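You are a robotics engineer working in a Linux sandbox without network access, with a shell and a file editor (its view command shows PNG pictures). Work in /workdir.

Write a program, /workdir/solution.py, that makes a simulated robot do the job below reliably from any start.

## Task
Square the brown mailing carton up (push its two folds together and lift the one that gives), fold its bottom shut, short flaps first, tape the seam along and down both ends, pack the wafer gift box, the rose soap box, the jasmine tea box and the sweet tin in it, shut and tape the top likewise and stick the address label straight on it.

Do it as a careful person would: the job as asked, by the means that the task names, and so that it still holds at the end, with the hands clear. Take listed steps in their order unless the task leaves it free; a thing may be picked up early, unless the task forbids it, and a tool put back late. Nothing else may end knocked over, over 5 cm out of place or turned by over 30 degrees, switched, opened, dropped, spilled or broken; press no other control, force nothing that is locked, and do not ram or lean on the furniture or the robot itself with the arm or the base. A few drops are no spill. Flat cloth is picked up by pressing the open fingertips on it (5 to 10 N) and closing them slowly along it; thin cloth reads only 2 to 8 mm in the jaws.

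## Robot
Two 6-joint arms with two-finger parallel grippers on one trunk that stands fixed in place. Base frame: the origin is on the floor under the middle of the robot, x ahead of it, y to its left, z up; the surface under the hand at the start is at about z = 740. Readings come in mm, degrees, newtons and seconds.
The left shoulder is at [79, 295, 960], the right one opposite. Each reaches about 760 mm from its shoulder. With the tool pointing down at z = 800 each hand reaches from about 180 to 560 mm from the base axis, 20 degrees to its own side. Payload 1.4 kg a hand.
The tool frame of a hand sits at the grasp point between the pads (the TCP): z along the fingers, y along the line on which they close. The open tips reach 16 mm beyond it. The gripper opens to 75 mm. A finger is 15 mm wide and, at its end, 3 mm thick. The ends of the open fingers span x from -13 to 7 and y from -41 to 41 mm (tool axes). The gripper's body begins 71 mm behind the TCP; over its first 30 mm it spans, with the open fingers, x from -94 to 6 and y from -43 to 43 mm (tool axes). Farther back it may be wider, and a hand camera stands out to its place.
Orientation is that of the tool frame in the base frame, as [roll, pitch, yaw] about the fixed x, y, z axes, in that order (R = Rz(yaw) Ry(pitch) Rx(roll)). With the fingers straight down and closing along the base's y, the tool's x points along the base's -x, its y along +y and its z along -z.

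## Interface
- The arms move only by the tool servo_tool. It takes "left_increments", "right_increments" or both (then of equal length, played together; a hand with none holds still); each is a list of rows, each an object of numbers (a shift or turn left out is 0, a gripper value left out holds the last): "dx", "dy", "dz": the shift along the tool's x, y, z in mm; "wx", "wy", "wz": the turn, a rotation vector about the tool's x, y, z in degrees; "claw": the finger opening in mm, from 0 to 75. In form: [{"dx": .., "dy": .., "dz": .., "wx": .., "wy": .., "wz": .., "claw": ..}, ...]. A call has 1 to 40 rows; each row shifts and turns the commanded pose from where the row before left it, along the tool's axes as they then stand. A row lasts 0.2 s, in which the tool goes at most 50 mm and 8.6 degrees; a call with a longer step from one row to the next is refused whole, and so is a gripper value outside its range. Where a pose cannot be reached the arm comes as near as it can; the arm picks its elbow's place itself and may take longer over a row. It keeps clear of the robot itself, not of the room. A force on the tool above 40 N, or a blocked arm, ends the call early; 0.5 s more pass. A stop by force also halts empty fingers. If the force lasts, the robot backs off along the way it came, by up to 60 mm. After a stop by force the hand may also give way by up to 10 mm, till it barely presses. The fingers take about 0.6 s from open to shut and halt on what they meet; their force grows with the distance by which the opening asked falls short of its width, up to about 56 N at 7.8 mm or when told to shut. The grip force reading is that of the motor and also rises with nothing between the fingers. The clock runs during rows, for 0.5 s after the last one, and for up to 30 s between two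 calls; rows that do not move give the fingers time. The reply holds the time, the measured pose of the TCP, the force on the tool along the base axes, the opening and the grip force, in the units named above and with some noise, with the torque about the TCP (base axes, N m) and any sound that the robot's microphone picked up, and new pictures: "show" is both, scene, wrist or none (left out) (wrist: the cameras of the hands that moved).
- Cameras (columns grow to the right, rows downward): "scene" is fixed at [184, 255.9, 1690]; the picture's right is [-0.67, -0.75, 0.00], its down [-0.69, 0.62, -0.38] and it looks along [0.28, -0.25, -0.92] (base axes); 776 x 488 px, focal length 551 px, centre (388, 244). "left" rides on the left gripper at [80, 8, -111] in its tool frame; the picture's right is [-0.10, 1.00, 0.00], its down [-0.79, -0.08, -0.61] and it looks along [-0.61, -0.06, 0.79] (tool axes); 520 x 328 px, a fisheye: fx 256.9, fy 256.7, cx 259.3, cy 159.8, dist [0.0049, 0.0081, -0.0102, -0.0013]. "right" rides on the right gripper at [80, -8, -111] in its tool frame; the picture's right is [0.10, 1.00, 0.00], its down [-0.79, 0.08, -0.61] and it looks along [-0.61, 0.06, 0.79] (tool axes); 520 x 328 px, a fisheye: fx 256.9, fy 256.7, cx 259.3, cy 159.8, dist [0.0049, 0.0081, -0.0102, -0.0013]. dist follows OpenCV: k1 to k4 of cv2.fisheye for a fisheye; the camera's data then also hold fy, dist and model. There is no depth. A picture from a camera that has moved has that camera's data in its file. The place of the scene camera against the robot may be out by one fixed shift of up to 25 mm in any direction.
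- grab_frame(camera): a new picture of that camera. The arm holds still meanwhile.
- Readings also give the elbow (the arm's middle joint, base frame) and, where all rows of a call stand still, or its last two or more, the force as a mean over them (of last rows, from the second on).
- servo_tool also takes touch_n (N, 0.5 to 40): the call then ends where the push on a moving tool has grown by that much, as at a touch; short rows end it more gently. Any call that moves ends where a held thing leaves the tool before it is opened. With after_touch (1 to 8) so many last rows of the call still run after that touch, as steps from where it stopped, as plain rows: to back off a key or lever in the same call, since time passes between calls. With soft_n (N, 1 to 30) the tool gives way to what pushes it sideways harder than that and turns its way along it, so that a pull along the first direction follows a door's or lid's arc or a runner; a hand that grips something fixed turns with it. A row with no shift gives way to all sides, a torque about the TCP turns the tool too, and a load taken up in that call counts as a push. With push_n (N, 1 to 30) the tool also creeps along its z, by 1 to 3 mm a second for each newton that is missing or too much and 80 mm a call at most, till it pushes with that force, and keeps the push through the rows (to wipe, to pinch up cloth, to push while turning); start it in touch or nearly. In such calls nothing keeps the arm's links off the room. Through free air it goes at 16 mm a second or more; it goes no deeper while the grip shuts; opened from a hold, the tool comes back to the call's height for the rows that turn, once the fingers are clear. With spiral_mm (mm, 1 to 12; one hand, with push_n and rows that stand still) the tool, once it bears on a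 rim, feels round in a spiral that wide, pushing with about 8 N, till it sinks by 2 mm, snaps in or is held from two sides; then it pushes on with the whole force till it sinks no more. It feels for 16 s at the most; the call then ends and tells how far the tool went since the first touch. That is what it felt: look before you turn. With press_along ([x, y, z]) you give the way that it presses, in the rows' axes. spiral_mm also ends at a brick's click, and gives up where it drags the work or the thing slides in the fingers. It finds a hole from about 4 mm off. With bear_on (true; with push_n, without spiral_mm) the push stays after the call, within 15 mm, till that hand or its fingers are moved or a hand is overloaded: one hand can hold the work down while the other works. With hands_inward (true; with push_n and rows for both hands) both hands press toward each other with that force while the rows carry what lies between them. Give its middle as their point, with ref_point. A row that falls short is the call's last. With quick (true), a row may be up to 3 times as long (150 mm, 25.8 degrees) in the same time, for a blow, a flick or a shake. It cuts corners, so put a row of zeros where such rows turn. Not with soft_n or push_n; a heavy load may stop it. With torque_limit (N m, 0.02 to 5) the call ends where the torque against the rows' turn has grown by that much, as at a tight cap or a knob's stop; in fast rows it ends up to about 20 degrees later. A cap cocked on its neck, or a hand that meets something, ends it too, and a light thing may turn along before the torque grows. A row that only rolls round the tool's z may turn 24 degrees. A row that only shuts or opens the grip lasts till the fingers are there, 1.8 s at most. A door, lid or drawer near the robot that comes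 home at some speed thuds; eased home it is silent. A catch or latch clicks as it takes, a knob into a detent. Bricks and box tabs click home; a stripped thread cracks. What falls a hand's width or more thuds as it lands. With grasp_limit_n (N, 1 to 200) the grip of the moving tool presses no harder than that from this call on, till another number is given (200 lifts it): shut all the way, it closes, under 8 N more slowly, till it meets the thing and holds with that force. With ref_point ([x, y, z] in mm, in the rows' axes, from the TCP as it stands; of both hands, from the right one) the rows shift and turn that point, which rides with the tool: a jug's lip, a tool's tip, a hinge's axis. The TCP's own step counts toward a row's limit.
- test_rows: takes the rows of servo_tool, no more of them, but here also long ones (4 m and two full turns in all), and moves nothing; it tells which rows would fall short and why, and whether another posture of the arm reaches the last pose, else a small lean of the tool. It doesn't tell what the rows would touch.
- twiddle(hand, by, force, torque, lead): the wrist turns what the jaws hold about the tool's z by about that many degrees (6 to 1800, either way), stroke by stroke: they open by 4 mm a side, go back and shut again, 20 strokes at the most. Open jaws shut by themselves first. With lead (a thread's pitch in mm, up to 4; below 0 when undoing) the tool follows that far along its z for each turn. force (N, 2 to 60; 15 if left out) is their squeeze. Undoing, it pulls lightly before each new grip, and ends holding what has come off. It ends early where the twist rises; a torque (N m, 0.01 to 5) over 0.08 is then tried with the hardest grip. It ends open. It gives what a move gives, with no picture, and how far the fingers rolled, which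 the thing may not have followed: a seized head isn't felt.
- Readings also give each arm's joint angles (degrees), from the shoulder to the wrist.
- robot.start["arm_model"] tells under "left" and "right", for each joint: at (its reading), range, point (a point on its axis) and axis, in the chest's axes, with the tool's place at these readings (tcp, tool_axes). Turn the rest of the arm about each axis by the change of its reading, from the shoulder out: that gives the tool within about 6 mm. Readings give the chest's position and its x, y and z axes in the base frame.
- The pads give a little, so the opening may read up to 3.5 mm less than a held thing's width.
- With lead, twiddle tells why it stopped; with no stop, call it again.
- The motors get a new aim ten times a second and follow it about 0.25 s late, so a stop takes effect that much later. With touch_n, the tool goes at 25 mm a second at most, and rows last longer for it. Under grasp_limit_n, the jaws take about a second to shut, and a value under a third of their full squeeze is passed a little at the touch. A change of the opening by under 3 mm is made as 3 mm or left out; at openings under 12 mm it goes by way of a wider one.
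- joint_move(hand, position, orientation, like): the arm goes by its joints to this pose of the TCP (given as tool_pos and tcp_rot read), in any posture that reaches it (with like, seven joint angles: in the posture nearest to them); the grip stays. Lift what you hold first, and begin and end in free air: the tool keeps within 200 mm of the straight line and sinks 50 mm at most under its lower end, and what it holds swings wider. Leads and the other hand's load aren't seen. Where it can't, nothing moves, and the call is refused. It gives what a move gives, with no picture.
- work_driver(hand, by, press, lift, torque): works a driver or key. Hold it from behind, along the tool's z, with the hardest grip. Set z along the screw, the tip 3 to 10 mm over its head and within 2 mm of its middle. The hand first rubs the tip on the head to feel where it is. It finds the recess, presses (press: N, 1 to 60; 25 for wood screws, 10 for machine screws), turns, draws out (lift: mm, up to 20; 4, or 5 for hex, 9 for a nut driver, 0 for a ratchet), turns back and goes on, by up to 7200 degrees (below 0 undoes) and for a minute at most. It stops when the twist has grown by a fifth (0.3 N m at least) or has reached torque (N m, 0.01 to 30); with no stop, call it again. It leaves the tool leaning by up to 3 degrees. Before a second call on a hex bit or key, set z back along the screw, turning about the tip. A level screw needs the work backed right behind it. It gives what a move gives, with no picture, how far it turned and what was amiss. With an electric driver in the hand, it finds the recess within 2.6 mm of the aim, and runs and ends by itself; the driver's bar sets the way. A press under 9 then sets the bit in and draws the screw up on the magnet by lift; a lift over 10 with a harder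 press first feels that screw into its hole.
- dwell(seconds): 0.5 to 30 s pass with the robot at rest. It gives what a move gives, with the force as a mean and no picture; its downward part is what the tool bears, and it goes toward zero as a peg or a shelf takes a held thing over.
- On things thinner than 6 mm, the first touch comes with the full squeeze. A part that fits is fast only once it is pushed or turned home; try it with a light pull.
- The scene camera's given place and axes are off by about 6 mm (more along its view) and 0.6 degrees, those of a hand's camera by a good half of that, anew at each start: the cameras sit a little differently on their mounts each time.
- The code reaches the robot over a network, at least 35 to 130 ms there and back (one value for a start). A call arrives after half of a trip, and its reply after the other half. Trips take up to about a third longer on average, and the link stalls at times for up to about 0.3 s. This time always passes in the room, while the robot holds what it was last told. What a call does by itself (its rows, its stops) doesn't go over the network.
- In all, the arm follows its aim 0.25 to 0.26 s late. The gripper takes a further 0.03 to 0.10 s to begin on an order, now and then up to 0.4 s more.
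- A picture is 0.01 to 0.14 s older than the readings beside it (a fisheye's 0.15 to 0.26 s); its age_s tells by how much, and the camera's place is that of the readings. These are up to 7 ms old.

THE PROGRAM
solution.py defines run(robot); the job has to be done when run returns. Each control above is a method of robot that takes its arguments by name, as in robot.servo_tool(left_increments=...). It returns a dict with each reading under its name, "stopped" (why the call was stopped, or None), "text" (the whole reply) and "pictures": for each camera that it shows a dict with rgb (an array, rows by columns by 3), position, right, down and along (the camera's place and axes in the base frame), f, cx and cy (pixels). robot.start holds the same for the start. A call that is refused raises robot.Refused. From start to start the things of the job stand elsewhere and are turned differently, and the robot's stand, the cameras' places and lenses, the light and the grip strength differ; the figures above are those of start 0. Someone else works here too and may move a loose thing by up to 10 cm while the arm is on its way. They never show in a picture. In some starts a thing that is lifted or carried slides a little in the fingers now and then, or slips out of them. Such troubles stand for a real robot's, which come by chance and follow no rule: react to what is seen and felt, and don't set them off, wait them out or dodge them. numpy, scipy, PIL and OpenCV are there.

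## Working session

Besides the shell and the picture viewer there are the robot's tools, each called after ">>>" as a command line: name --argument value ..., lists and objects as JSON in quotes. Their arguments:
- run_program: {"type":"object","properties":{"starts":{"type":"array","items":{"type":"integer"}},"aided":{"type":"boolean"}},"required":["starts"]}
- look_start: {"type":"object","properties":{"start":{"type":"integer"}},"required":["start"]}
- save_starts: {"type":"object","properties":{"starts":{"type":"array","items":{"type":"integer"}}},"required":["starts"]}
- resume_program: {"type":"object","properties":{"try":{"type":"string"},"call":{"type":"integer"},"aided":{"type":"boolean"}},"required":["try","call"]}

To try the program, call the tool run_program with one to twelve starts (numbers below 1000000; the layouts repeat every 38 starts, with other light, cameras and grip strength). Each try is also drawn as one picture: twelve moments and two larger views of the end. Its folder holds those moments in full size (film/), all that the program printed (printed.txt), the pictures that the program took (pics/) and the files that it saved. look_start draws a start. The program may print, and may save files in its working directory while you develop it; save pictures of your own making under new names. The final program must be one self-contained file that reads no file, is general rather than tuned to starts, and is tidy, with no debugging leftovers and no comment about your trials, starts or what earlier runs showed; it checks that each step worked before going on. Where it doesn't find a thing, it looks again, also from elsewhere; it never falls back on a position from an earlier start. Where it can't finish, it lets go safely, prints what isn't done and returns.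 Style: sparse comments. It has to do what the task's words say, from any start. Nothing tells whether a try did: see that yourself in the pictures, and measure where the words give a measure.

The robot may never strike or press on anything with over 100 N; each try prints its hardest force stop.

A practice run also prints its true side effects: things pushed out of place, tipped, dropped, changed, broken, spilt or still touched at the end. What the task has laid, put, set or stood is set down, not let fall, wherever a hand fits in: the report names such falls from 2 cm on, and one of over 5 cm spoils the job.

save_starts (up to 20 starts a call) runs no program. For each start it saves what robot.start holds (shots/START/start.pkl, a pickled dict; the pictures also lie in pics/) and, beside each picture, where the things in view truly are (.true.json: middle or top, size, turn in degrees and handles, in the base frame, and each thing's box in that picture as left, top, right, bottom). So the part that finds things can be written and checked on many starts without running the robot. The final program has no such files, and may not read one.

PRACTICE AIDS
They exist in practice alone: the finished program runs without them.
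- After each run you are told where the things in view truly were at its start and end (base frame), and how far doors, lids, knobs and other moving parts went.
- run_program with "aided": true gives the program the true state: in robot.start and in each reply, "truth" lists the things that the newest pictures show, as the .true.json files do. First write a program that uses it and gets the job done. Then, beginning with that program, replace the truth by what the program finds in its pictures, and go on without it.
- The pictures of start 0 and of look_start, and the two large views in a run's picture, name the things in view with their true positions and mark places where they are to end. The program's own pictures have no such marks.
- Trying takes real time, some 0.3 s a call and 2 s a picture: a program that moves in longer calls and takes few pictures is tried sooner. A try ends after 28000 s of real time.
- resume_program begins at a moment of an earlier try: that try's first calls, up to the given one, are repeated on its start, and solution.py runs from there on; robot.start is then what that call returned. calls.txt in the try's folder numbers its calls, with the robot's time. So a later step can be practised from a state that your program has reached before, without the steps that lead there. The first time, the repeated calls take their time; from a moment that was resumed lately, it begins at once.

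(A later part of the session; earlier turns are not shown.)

```bash
cd /workdir && cat order.txt && wc -l src/*.py
```

```text
base cam room arms shapes eyes bench carton tape pack label job   174 src/arms.py
   203 src/base.py
   246 src/bench.py
   211 src/cam.py
   404 src/carton.py
   111 src/dbg.py
   152 src/eyes.py
    56 src/job.py
    97 src/label.py
    77 src/pack.py
    97 src/room.py
   136 src/shapes.py
   137 src/tape.py
    51 src/truth.py
     1 src/x.py
  2153 total
```

```bash
cd /workdir && cat src/base.py src/cam.py src/room.py src/arms.py
```

```text
"""Makes up a mailing carton, packs it, tapes it and labels it."""
from contextlib import suppress
from itertools import product

import cv2
import numpy as np
from scipy import ndimage
from scipy.optimize import least_squares
from scipy.sparse.csgraph import dijkstra
from scipy.spatial.transform import Rotation

LEFT, RIGHT = HANDS = ("left", "right")
OTHER = {LEFT: RIGHT, RIGHT: LEFT}
SIDE = {LEFT: 1.0, RIGHT: -1.0}
UP = np.array([0.0, 0.0, 1.0])
DOWN = np.diag([-1.0, 1.0, -1.0])
TABLE = 740.0


class Trouble(Exception):
    """A step did not work out."""


# ---------------------------------------------------------------- geometry

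def vec(*a):
    return np.array(a, float)


def norm(v):
    return np.linalg.norm(v, axis=-1)


def unit(v):
    v = np.asarray(v, float)
    return v / np.maximum(norm(v), 1e-12)[..., None]


def cos(deg):
    return np.cos(np.radians(deg))


def sin(deg):
    return np.sin(np.radians(deg))


def atan(y, x):
    return np.degrees(np.arctan2(y, x))


def wrap(a, period=360.0):
    return (a + period / 2) % period - period / 2


def spin(axis, deg):
    i, j = (axis + 1) % 3, (axis + 2) % 3
    R = np.zeros(np.shape(deg) + (3, 3))
    R[..., axis, axis] = 1
    R[..., i, i] = R[..., j, j] = cos(deg)
    R[..., j, i] = sin(deg)
    R[..., i, j] = -R[..., j, i]
    return R


def rx(deg):
    return spin(0, deg)


def ry(deg):
    return spin(1, deg)


def rz(deg):
    return spin(2, deg)


def turned(w):
    return Rotation.from_rotvec(np.radians(w)).as_matrix()


def rotvec(R):
    return np.degrees(Rotation.from_matrix(R).as_rotvec())


def pose(p=(0, 0, 0), R=np.eye(3)):
    T = np.zeros(np.broadcast_shapes(np.shape(p)[:-1], R.shape[:-2]) + (4, 4))
    T[..., :3, :3], T[..., :3, 3], T[..., 3, 3] = R, p, 1
    return T


def inv(T):
    return np.linalg.inv(T)


def apply(T, p):
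    return np.asarray(p, float) @ T[..., :3, :3].swapaxes(-1, -2) + (T[..., None, :3, 3] if T.ndim > 2 else T[:3, 3])


def shifted(T, d):
    return pose(d) @ T


def raised(T, height):
    return shifted(T, UP * height)


def about(p, R):
    return pose(p, R) @ pose(-np.asarray(p, float))


def heading(T):
    return atan(T[1, 0], T[0, 0])


def placed(x, y, yaw):
    return pose(np.stack(np.broadcast_arrays(x, y, TABLE), -1), rz(yaw))


def blend(A, B, s):
    s = np.asarray(s, float)[..., None]
    return pose(A[:3, 3] * (1 - s) + B[:3, 3] * s, A[:3, :3] @ turned(rotvec(A[:3, :3].T @ B[:3, :3]) * s))


def apart(A, B):
    return norm(A[:3, 3] - B[:3, 3]), norm(rotvec(A[:3, :3].T @ B[:3, :3]))


def axes(z, x):
    """Tool axes with the fingers along z and the camera's side as near to x as may be."""
    z = unit(z)
    x = unit(np.asarray(x, float) - z * np.dot(x, z))
    return np.column_stack([x, np.cross(z, x), z])


def down(yaw=0.0, lean=0.0, roll=0.0):
    """Fingers down, the camera behind them as seen along yaw; the tips lean ahead and roll to the left."""
    return rz(yaw) @ ry(-lean) @ rx(roll) @ DOWN


def tips(p, R):
    """The tool pose that has the middle between the fingertips at p."""
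    return pose(p, R) @ pose((2, 0, -16))


# ---------------------------------------------------------------- arm model

UPPER, FORE, WRIST = 264.0, float(np.hypot(245, 60)), 74.0
FORE_BEND = atan(60, 245)
TOOL = vec(44, 0, 166.3)
Q_LOW = vec(-147, -87, 22, -87, 3, -116)
Q_HIGH = vec(147, 117, 174, 87, 177, 116)
STIFFNESS = vec(80, 80, 80, 10, 10, 10) * 1000 * np.pi / 180


def chain(hand, q):
    """Tool pose, and the place and axis of each joint."""
    q1, q2, q3, q4, q5, q6 = np.moveaxis(np.asarray(q, float), -1, 0)
    R1 = rz(q1)
    base = vec(60, 300 * SIDE[hand], 960) + 0 * R1[..., 0]
    shoulder = base + 20 * R1[..., 0]
    elbow = shoulder + UPPER * (R1 @ ry(q2))[..., 2]
    wrist = elbow + FORE * (R1 @ ry(q2 + q3 - FORE_BEND))[..., 2]
    R4 = R1 @ ry(q2 + q3 + q4 - 180)
    cross = wrist - WRIST * R4[..., 2]
    R = R4 @ rx(90 - q5) @ rz(-q6) @ DOWN
    places = np.stack([base, shoulder, elbow, wrist, cross, cross], -2)
    turns = np.stack([R1[..., 2], R1[..., 1], R1[..., 1], R1[..., 1], -R4[..., 0], R[..., 2]], -2)
    return pose(cross + R @ TOOL, R), places, turns


def solve(hand, T):
    """Joint angles for poses, and by how many degrees they stay inside their ranges."""
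    T = np.asarray(T)
    R = T[..., :3, :3]
    x, y, z = np.moveaxis(T[..., :3, 3] - R @ TOOL - vec(60, 300 * SIDE[hand], 960), -1, 0)
    q1 = atan(y, x)
    M = rz(-q1) @ R @ DOWN
    roll = np.degrees(np.arcsin(np.clip(-M[..., 1, 2], -1, 1)))
    pitch = wrap(atan(M[..., 0, 2], M[..., 2, 2]) + 60) - 60
    r, z = np.hypot(x, y) - 20 + WRIST * sin(pitch), z + WRIST * cos(pitch)
    reach = np.hypot(r, z)
    bend = np.degrees(np.arccos(np.clip((reach ** 2 - UPPER ** 2 - FORE ** 2) / (2 * UPPER * FORE), -1, cos(10))))
    q2 = atan(r, z) - atan(FORE * sin(bend), UPPER + FORE * cos(bend))
    q3 = bend + FORE_BEND
    q = np.stack([q1, q2, q3, pitch + 180 - q2 - q3, 90 - roll, -atan(M[..., 1, 0], M[..., 1, 1])], -1)
    return q, np.minimum(np.minimum(q - Q_LOW, Q_HIGH - q).min(-1), (UPPER + FORE - 3 - reach) * 0.7)


def wind_up(hand, q, force, at):
    """How far the soft joints must be led for the tool to exert a force at one of its points."""
    T, places, turns = chain(hand, q)
    point = T[..., :3, 3] + T[..., :3, :3] @ np.asarray(at, float)
    return (turns * np.cross(point[..., None, :] - places, np.asarray(force, float))).sum(-1) / STIFFNESS


def pressing(hand, T, force, at=(-2, 0, 14)):
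    q = solve(hand, T)[0]
    return chain(hand, q + wind_up(hand, q, force, at))[0]


def read_pose(reply, hand):
    R = Rotation.from_euler("xyz", reply[hand + "_tcp_rot"], degrees=True).as_matrix()
    return pose(reply[hand + "_tool_pos"], R)


# ---------------------------------------------------------------- pictures

# Hue and its tolerance in degrees, range of saturation, range of brightness.
COLOURS = {"card": (31, 11, 0.27, 0.85, 0.1, 2), "tape": (29, 11, 0.58, 2, 0.12, 2),
           "table": (115, 38, 0.12, 0.5, 0.12, 2), "red": (5, 11, 0.42, 2, 0.15, 2),
           "yellow": (54, 11, 0.45, 2, 0.15, 2), "pink": (-20, 30, 0.09, 0.5, 0.2, 2),
           "teal": (170, 22, 0.14, 2, 0.1, 2), "white": (0, 999, -1, 0.16, 0.55, 2),
           "paper": (0, 999, -1, 0.19, 0.55, 2), "grey": (0, 999, -1, 0.17, -1, 0.5),
           "dark": (0, 999, -1, 2, -1, 0.33), "black": (0, 999, -1, 2, -1, 0.25),
           "shiny red": (9, 15, 0.27, 2, 0.15, 2)}


class View:
    """A picture with its camera; T takes camera axes (right, down, along) to the base frame."""

    def __init__(self, pic, gain=1.0):
        self.rgb = np.float32(pic["rgb"] * (gain / 255))
        u, _, vt = np.linalg.svd(np.column_stack([pic["right"], pic["down"], pic["along"]]))
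        self.T = self.given = pose(pic["position"], u @ vt)
        self.f = vec(pic["f"], pic.get("fy", pic["f"]))
        self.c = vec(pic["cx"], pic["cy"])
        self.k = np.array(pic["dist"], float) if pic.get("model") == "fisheye" else None
        self.h, self.w = self.rgb.shape[:2]
        self.hsv = cv2.cvtColor(cv2.GaussianBlur(self.rgb, (0, 0), 0.7), cv2.COLOR_RGB2HSV)
        self.clear = np.ones((self.h, self.w), np.float32)
        if self.k is not None:
            self.clear[norm(np.indices((self.w, self.h)).T - self.c) > 272] = 0
        self.maps = {}

    def bent(self, t):
        k, t2 = self.k, t * t
        return t * (1 + t2 * (k[0] + t2 * (k[1] + t2 * (k[2] + t2 * k[3]))))

    def pixels(self, c):
        if self.k is None:
            return c[..., :2] / np.maximum(c[..., 2:], 1e-3) * self.f + self.c
        r = np.maximum(np.hypot(c[..., 0], c[..., 1]), 1e-9)
        t = np.arctan2(r, c[..., 2])
        d = self.bent(np.minimum(t, 1.3)) + np.maximum(t - 1.3, 0)
        return c[..., :2] * (d / r)[..., None] * self.f + self.c

    def project(self, p):
        return self.pixels(apply(inv(self.T), p))

    def rays(self, px):
        n = (np.asarray(px, float) - self.c) / self.f
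        if self.k is None:
            return unit(np.concatenate([n, np.ones(n.shape[:-1] + (1,))], -1))
        grid = np.linspace(0, 1.35, 400)
        t = np.interp(norm(n), self.bent(grid), grid)[..., None]
        return np.concatenate([unit(n) * np.sin(t), np.cos(t)], -1)

    def likeness(self, colour):
        if colour not in self.maps:
            hue, spread, s_low, s_high, v_low, v_high = COLOURS[colour]
            h, s, v = np.moveaxis(self.hsv, -1, 0)
            inside = [(spread - np.abs(wrap(h - hue))) / 6, (s - s_low) / 0.06, (s_high - s) / 0.06,
                      (v - v_low) / 0.06, (v_high - v) / 0.06]
            self.maps[colour] = np.float32(np.clip(np.min(inside, 0) + 0.5, 0, 1))
        return self.maps[colour]

    def hide(self, points):
        hull = cv2.convexHull(np.int32(np.clip(self.project(points), -3000, 3000)))
        cv2.fillConvexPoly(self.clear, hull, 0)

    def hide_part(self, part):
        rays = self.rays(np.indices((self.w // 4, self.h // 4)).T * 4 + 1.5) @ self.T[:3, :3].T
        self.clear *= cv2.resize(np.float32(np.isinf(part.hit(self.T[:3, 3], rays))), (self.w, self.h))

    def hide_balls(self, middles, radii):
        for p, r in zip(apply(inv(self.T), middles), radii):
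            if p[2] > 0.3 * norm(p):
                at = np.clip(self.pixels(p), -3000, 3000)
                cv2.circle(self.clear, (int(at[0]), int(at[1])), int(self.f[0] * (r + 5) / max(p[2], r)), 0, -1)

    def evidence(self, colour, points):
        """From 1 where the points show the colour to -0.5 where they do not; 0 where they are hidden."""
        px = self.project(points)
        return (1.5 * sample(self.likeness(colour), px) - 0.5) * sample(self.clear, px)


def sample(image, px):
    flat = np.float32(np.clip(px, -9, 3000)).reshape(-1, 2)
    padded = np.resize(flat, (len(flat) // 512 + 1, 512, 2))
    values = cv2.remap(image, padded, None, cv2.INTER_LINEAR).reshape((-1,) + image.shape[2:])
    return values[:len(flat)].reshape(px.shape[:-1] + image.shape[2:])


class Prism:
    """A convex part of a thing: an outline in its own x-y plane, drawn out along z."""

    def __init__(self, outline, low, high, colour, rings=(0, 1), uprights=True, only=None):
        outline, n = np.array(outline, float), len(outline)
        ring = [np.c_[outline, np.full(n, z)] for z in (low, high)]
        sides = unit(np.cross(np.roll(ring[0], -1, 0) - ring[0], UP))
        self.colour, self.corners = colour, np.vstack(ring)
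        self.normals = np.vstack([sides, -UP, UP])
        self.offsets = np.r_[(sides * ring[0]).sum(1), -low, high]
        edges = [(ring[k][i], ring[k][(i + 1) % n], (i, n + k)) for k in rings for i in only or range(n)]
        edges += [(ring[0][i], ring[1][i], ((i - 1) % n, i)) for i in range(n * uprights)]
        points = [(a + (b - a) * (i + 0.5) / count, unit(b - a), faces) for a, b, faces in edges
                  for count in [int(norm(b - a) / 8 + 0.3)] for i in range(count)]
        self.points, self.tangents, self.faces = (np.array([p[k] for p in points]) for k in range(3))

    def hit(self, origin, rays):
        """How far the rays, in the part's own axes, go before they enter it."""
        rate, room = rays @ self.normals.T, self.offsets - self.normals @ origin
        t = room / np.where(np.abs(rate) < 1e-9, 1e-9, rate)
        enter, leave = np.where(rate < 0, t, 0).max(-1), np.where(rate >= 0, t, 1e9).min(-1)
        return np.where(enter < leave, enter, np.inf)


def slab(low, high, colour, **edges):
    (a, b, c), (x, y, z) = low, high
    return Prism([(a, b), (x, b), (x, y), (a, y)], c, z, colour, **edges)


def drum(middle, radius, low, high, colour, **edges):
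    turn = np.linspace(0, 360, int(radius * 0.6) + 3, endpoint=False)
    return Prism(np.c_[cos(turn), sin(turn)] * radius + middle[:2], low, high, colour, **edges)


def visible_edges(view, parts, poses, others=()):
    """Points on the edges that the view shows: part, point and tangent in its axes, ray, way out, on the outline."""
    to_camera, found = inv(view.T) @ poses, []
    for i, (part, T) in enumerate(zip(parts, to_camera)):
        if len(part.points):
            front = (part.normals @ inv(T)[:3, 3] > part.offsets)[part.faces].sum(1)
            sharp = part.normals[part.faces].prod(1).sum(1) < 0.5
            k = (front == 1) | (front == 2) & sharp
            p = apply(T, part.points[k])
            out = unit(np.cross(part.tangents[k] @ T[:3, :3].T, p))
            out *= np.where(out @ apply(T, part.corners.mean(0)) > 0, -1, 1)[:, None]
            found.append((np.full(k.sum(), i), part.points[k], part.tangents[k], p, out, front[k] == 1))
    index, points, tangents, p, out, outline = map(np.concatenate, zip(*found))
    beside, keep = unit(unit(p) + out * 1.5 / view.f[0]), p[:, 2] > 0.3 * norm(p)
    colours = np.array([part.colour for part in parts])[index]
    for i, (part, T) in enumerate([*zip(parts, poses), *others]):
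        C = inv(T) @ view.T
        depth = np.where(index == i, np.inf, part.hit(C[:3, 3], beside @ C[:3, :3].T))
        keep &= depth > norm(p) + 8
        outline &= np.isinf(depth) | (colours != part.colour)
    return [a[keep] for a in (index, points, tangents, unit(p), out, outline, colours)]


def find_edges(view, parts, poses, reach, others=()):
    """Looks for the model's edges within reach pixels: by colour from afar, by contrast from near."""
    index, points, tangents, rays, out, outline, colours = visible_edges(view, parts, poses, others)
    step = 0.5 if reach < 4 else 1.0
    s = np.arange(-reach - 3, reach + 3.01, step)
    px = view.pixels(rays[:, None] + out[:, None] * s[:, None] / view.f[0])
    like = np.zeros(px.shape[:2])
    for colour in set(colours):
        like[colours == colour] = sample(view.likeness(colour), px[colours == colour])
    k = int(3 / step)
    clear = ndimage.minimum_filter1d(sample(view.clear, px), 2 * k + 1)[:, k:-k] > 0.9
    s, rows = s[k:-k], np.arange(len(px))
    if reach < 4:
        rgb = sum(sample(view.rgb, view.pixels(rays[:, None] + (out[:, None] * np.r_[s[0] - 1, s[0] - 0.5, s, s[-1] + 0.5, s[-1] + 1][:, None]
                                                                + np.cross(rays, out)[:, None] * a) / view.f[0])) for a in (-1.5, 0, 1.5)) / 3
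        change = rgb[:, 4:] - rgb[:, :-4]
        strength = norm(change - 0.6 * change.mean(-1, keepdims=True)) / (rgb.mean((1, 2))[:, None] + 0.1) * 8
        score = strength * clear * (like[:, 1:1 - 2 * k] > 0.3) * (1 - 0.5 * (s / reach) ** 2)
    else:
        smooth = ndimage.uniform_filter1d(like, 3)
        strength = smooth[:, 1:-5] - smooth[:, 5:-1]
        score = strength * clear * outline[:, None] * (1 - 0.35 * np.abs(s / reach))
    peak = np.clip(score.argmax(1), 1, len(s) - 2)
    peak = np.clip(peak - 1 + np.stack([strength[rows, peak + d] for d in (-1, 0, 1)]).argmax(0), 1, len(s) - 2)
    a, b, c = (strength[rows, peak + d] for d in (-1, 0, 1))
    offset = s[peak] + step * np.clip((a - c) / np.minimum(2 * (a - 2 * b + c), -1e-6), -1, 1)
    good = (score.max(1) > 0.45) & (b >= np.maximum(a, c))
    seen = unit(rays + out * offset[:, None] / view.f[0])
    expected = int((clear[:, len(s) // 2] & (outline | good)).sum())
    return (index[good], points[good], tangents[good], seen[good] * view.f[0]), expected


def edge_errors(edges, to_camera):
    index, points, tangents, seen = edges
    T = to_camera[index]
    p = np.einsum("nij,nj->ni", T[:, :3, :3], points) + T[:, :3, 3]
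    return (unit(np.cross(np.einsum("nij,nj->ni", T[:, :3, :3], tangents), p)) * seen).sum(1)


def softened(errors, scale):
    return np.sign(errors) * np.sqrt(np.log1p((errors / scale) ** 2))


def fit(views, parts, place, start, leeway, reaches=(14, 8, 5, 3, 2), cameras=None, others=()):
    """Varies the numbers that place the parts, and perhaps the cameras, till the edges lie on those in the pictures.
    Gives the numbers, the count of edge points that agree, and their share of those that should show."""
    start, leeway = vec(*start), vec(*leeway)
    u = np.zeros(len(start))
    cameras = cameras or (lambda x: [v.T for v in views])

    def errors(u):
        x = start + u * leeway
        poses = place(x)
        return np.concatenate([edge_errors(e, inv(T) @ poses) for e, T in zip(edges, cameras(x))])

    for reach in reaches:
        poses = place(start + u * leeway)
        edges, expected = zip(*[find_edges(v, parts, poses, reach, others) for v in views])
        u = least_squares(lambda u: np.r_[softened(errors(u), 0.2 + reach / 4), 2 * u], u, max_nfev=4).x
        for v, T in zip(views, cameras(start + u * leeway)):
            v.T = T
    agree = int((np.abs(errors(u)) < max(1.3, reaches[-1] / 2)).sum())
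    fit.last = edges, errors(u)
    return start + u * leeway, agree, agree / max(sum(expected), 1)


# ---------------------------------------------------------------- clearance

def block(T, low, high):
    low, high = vec(*low), vec(*high)
    return T @ pose((low + high) / 2), np.abs(high - low) / 2


def block_gap(solid, points):
    d = np.abs(apply(inv(solid[0]), points)) - solid[1]
    return norm(np.maximum(d, 0)) + np.minimum(d.max(-1), 0)


def hand_balls(hand, opening):
    h, c = opening / 2, 8 * SIDE[hand]
    half = vec((-2, h + 2, 11, 5), (-5, h + 2, 0, 7), (-2, h + 4, -15, 8), (-22, h + 3, -15, 8), (-5, h + 7, -35, 11),
               (-42, h + 5, -36, 11), (-8, h + 9, -56, 15), (-75, h + 6, -58, 16), (-18, 22, -80, 23), (-72, 22, -80, 23))
    middle = vec((-44, 0, -120, 32), (-44, 0, -175, 36), (20, c, -128, 9), (55, c, -128, 9), (88, c, -123, 19))
    return np.vstack([half, half * vec(1, -1, 1, 1), middle])


def arm_balls(hand, q, on_tool):
    """Middles and radii of balls that cover an arm and what rides on its tool."""
    T, places, turns = chain(hand, q)
    shoulder, elbow, wrist, cross = (places[..., i, :] for i in (1, 2, 3, 4))
    knee = elbow + 55 * np.cross(unit(wrist - elbow), turns[..., 2, :])
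    ahead = -turns[..., 4, :]
    links = [(cross + 65 * ahead, 36), (wrist + 45 * ahead, 38), (wrist, 42), (elbow, 55)]
    links += [(wrist + (knee - wrist) * s, 38) for s in (0.2, 0.4, 0.6, 0.8)]
    links += [(shoulder + (elbow - shoulder) * s, 52) for s in (0.25, 0.5, 0.75)]
    tool = np.einsum("...ij,nj->...ni", T[..., :3, :3], on_tool[:, :3]) + T[..., None, :3, 3]
    return (np.concatenate([tool, np.stack([p for p, _ in links], -2)], -2),
            np.concatenate([on_tool[:, 3], [r for _, r in links]]))


class Room:
    """What the arms must keep clear of."""

    def __init__(self):
        self.solids = {"table": [block(pose(), (100, -1200, 500), (1500, 1200, TABLE))],
                       "robot": [block(pose(), (-300, -395, 700), (166, 395, 862)),
                                 *(block(pose((60, y, 0)), (-50, -50, 800), (48, 50, 915)) for y in (-300, 300)),
                                 block(pose(), (-300, -170, 700), (0, 170, 1800))]}

    def gap(self, points, radii, skip=()):
        least = np.full(points.shape[:-2], 1e3)
        for name, solids in self.solids.items():
            if name not in skip:
                for solid in solids:
                    least = np.minimum(least, (block_gap(solid, points) - radii).min(-1))
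        return least


def balls_gap(a, b):
    d = norm(a[0][..., :, None, :] - b[0][..., None, :, :]) - a[1][:, None] - b[1]
    return d.min((-1, -2))


def find_route(start, goal, gap, margin):
    """Joint waypoints from start to goal that keep the margin as well as the two ends allow."""
    scale = vec(7, 7, 6, 4.5, 3.5, 2.5)
    ends = np.array([start, goal])
    given = gap(ends) - 2

    def free(q):
        needed = (given + 0.12 * norm((q[:, None] - ends) * scale)).min(1)
        return gap(q) >= np.minimum(needed, margin)

    def linked(a, b):
        return free(np.linspace(a, b, int(norm((a - b) * scale) / 14) + 3)).all()

    if linked(start, goal):
        return [start, goal]
    rng = np.random.default_rng(0)
    for spread in (22, 35, 55):
        along = np.clip(rng.uniform(-0.3, 1.3, (500, 1)), 0, 1)
        q = start + (goal - start) * along + rng.normal(size=(500, 6)) * rng.uniform(0.15, 1, (500, 1)) * spread
        q = np.clip(q, Q_LOW + 4, Q_HIGH - 4)
        nodes = np.vstack([ends, q[free(q)][:200]])
        cost = norm((nodes[:, None] - nodes) * scale) + 15
        checked = set()
        for _ in range(500):
            length, before = dijkstra(cost, indices=0, return_predecessors=True)
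            if not np.isfinite(length[1]):
                break
            way = [1]
            while way[0]:
                way.insert(0, before[way[0]])
            for i, j in zip(way, way[1:]):
                if (i, j) not in checked and not linked(nodes[i], nodes[j]):
                    cost[i, j] = cost[j, i] = 0
                    break
                checked.add((i, j))
            else:
                return list(nodes[way])
    return None


# ---------------------------------------------------------------- moving

class Arms:
    """Turns poses into servo rows, and keeps track of what each hand was told and holds."""

    def __init__(self, robot, room):
        self.robot, self.room, self.reading = robot, room, robot.start
        self.flaws = dict.fromkeys(HANDS, (pose(), np.zeros(6)))
        self.aim = {h: self.at(h) for h in HANDS}
        self.sent = {h: read_pose(self.reading, h) for h in HANDS}
        self.load, self.shut = dict.fromkeys(HANDS), dict.fromkeys(HANDS, False)

    def zero_errors(self, hand, q):
        return self.flaws[hand][1] + wind_up(hand, q, -0.9 * UP, (-40, 0, -120))

    def truly(self, hand, motors):
        return self.flaws[hand][0] @ chain(hand, motors + self.zero_errors(hand, motors))[0]

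    def motors(self, hand, T):
        """The motor angles that truly give these poses, and the degrees that they have to spare."""
        q, spare = solve(hand, inv(self.flaws[hand][0]) @ T)
        q = q - self.zero_errors(hand, q)
        return q, np.minimum(spare, np.minimum(q - Q_LOW, Q_HIGH - q).min(-1))

    def at(self, hand, reading=None):
        return self.truly(hand, solve(hand, read_pose(reading or self.reading, hand))[0])

    def opening(self, hand):
        return self.reading[hand + "_opening"]

    def force(self, hand):
        return vec(*(self.reading.get(hand + "_mean force") or self.reading[hand + "_contact_force"]))

    def balls(self, hand, q=None, opening=None):
        on_tool = hand_balls(hand, self.opening(hand) if opening is None else opening)
        if self.load[hand]:
            on_tool = np.vstack([on_tool, self.load[hand]["balls"]])
        return arm_balls(hand, solve(hand, self.at(hand))[0] if q is None else q, on_tool)

    def ease(self, hand, poses, skip=(), opening=None, other=True):
        """How comfortably a hand takes a path, or each of many: spare degrees, or half the spare millimetres."""
        poses = np.array(poses, ndmin=3)
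        paths = poses.reshape(-1, *poses.shape[-3:])
        spare = self.motors(hand, paths)[1].min(-1)
        able = spare > -6
        if able.any():
            balls = self.balls(hand, solve(hand, paths[able])[0], opening)
            gap = self.room.gap(*balls, skip)
            if other:
                gap = np.minimum(gap, balls_gap(balls, self.balls(OTHER[hand])) - 10)
            spare[able] = np.minimum(spare[able], gap.min(-1) / 2)
        return spare.reshape(poses.shape[:-3])[()]

    def ease_both(self, paths, skip=(), opening=None):
        between = balls_gap(*(self.balls(h, solve(h, paths[h])[0], opening) for h in HANDS)).min()
        return min((between - 10) / 2, *(self.ease(h, paths[h], skip, opening, other=False) for h in HANDS))

    def command(self, hand, T):
        q = self.motors(hand, T)[0]
        if self.load[hand]:
            q = q + wind_up(hand, q, UP * self.load[hand]["weight"], self.load[hand]["middle"])
        return chain(hand, np.clip(q, Q_LOW, Q_HIGH))[0]

    def move(self, paths, speed=200, claw=None, rest=0, turn=40, **options):
        """Leads the hands together through their waypoints, at speed mm and turn degrees a second."""
        paths = {h: np.reshape(p, (-1, 4, 4)) for h, p in paths.items()}
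        track = {h: [self.sent[h]] for h in paths}
        for k in range(max(map(len, paths.values()))):
            goal = {h: self.command(h, p[min(k, len(p) - 1)]) for h, p in paths.items()}
            steps = [np.divide(apart(track[h][-1], goal[h]), (speed * 0.2, turn * 0.2)) for h in paths]
            n = max(1, int(np.ceil(np.max(steps))))
            for h in paths:
                track[h] += list(blend(track[h][-1], goal[h], np.arange(1, n + 1) / n))
        for h in paths:
            track[h] += track[h][-1:] * rest
            self.aim[h] = paths[h][-1]
        claw = claw if isinstance(claw, dict) else dict.fromkeys(paths, claw)
        for first in range(0, len(track[h]) - 1, 40):
            self.send({h: t[first:first + 41] for h, t in track.items()}, claw, options)

    def send(self, track, claw, options):
        rows = {}
        if not any(self.shut[h] for h in track):
            options = {"grasp_limit_n": 200, **options}
        for h, poses in track.items():
            steps = inv(np.array(poses[:-1])) @ np.array(poses[1:])
            values = np.hstack([steps[:, :3, 3], rotvec(steps[:, :3, :3])]).tolist()
            grip = {} if claw.get(h) is None else {"claw": float(claw[h])}
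            self.shut[h] = grip["claw"] == 0 if grip else self.shut[h]
            rows[h + "_increments"] = [dict(zip(("dx", "dy", "dz", "wx", "wy", "wz"), v), **grip) for v in values]
        self.reading = reply = self.robot.servo_tool(**rows, **options)
        self.sent.update({h: poses[-1] for h, poses in track.items()})
        cut_short = reply["stopped"] or "out of reach" in reply["text"] and "a pose was out of reach"
        if cut_short:
            for h in HANDS:
                self.sent[h], self.aim[h] = read_pose(reply, h), self.at(h)
        for h, load in self.load.items():
            if load and (self.opening(h) < load["width"] - 12 or "(%s hand): the held thing left" % h in reply["text"]):
                self.load[h] = None
                raise Trouble("the %s slipped out of the fingers" % load["name"])
        if cut_short:
            raise Trouble(cut_short)

    def go(self, hand, path, **options):
        self.move({hand: path}, **options)

    def grip(self, hand, opening, **options):
        self.go(hand, self.aim[hand], claw=opening, **options)
        return self.opening(hand)

    def settle(self, hand, T, within=1.5):
        """Goes to a pose and works off what friction leaves of the way."""
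        self.go(hand, T, speed=100, rest=1)
        for _ in range(2):
            miss = T[:3, 3] - self.at(hand)[:3, 3]
            if norm(miss) > within:
                self.go(hand, shifted(self.aim[hand], np.clip(miss, -8, 8)), rest=1)

    def travel(self, hand, T, skip=(), margin=22, claw=None, rest=0):
        """Goes to a pose by a way that keeps clear of everything."""
        start, goal = solve(hand, self.aim[hand])[0], solve(hand, T)[0]
        if self.motors(hand, T)[1] < -4:
            raise Trouble("the %s hand cannot reach its place" % hand)
        other = self.balls(OTHER[hand])
        opening = max(self.opening(hand), claw or 0)

        def gap(q):
            balls = self.balls(hand, q, opening)
            return np.minimum(self.room.gap(*balls, skip), balls_gap(balls, other) - 10)

        way = find_route(start, goal, gap, margin) or find_route(start, goal, gap, margin / 3)
        if way is None:
            raise Trouble("there is no clear way for the %s hand" % hand)
        fine = chain(hand, np.vstack([np.linspace(a, b, int(np.abs(a - b).max() * 2) + 2)
                                      for a, b in zip(way, way[1:])]))[0]
        steps = inv(fine[:-1]) @ fine[1:]
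        pace = (36, 7) if self.load[hand] else (44, 7.6)
        rows = np.cumsum(np.maximum(norm(steps[:, :3, 3]) / pace[0], norm(rotvec(steps[:, :3, :3])) / pace[1]))
        marks = np.searchsorted(rows, np.linspace(0, rows[-1], int(rows[-1]) + 2)[1:-1])
        self.go(hand, [*fine[marks + 1], T], speed=248, turn=42.5, claw=claw, rest=rest)
        read = read_pose(self.reading, hand)
        if not self.load[hand] and np.any(np.greater(apart(read, self.sent[hand]), (12, 5))):
            self.sent[hand] = read
            self.go(hand, T, rest=rest)

    def jump(self, hand, T):
        """Goes by the joints, which also makes the commanded pose certain again."""
        C = self.command(hand, T)
        with suppress(self.robot.Refused):
            angles = Rotation.from_matrix(C[:3, :3]).as_euler("xyz", degrees=True)
            self.reading = self.robot.joint_move(hand=hand, position=C[:3, 3].tolist(), orientation=angles.tolist())
            self.sent[hand], self.aim[hand] = C, T
            if self.reading["stopped"]:
                self.sent[hand], self.aim[hand] = read_pose(self.reading, hand), self.at(hand)


def worry(ease, enough=6):
    """A cost that grows as the ease falls short."""
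    return np.where(ease > -4, (np.maximum(enough - ease, 0) / 5) ** 2, np.inf)


def choose(options, rate, what, enough=6):
    """The first option that rates well enough, or else the best one that will just do."""
    rated = []
    for option in options:
        rated.append((rate(option), option))
        if rated[-1][0] >= enough:
            break
    score, option = max(rated, key=lambda pair: pair[0], default=(-99, None))
    if score < -4:
        raise Trouble("no room or reach to " + what)
    return option
```

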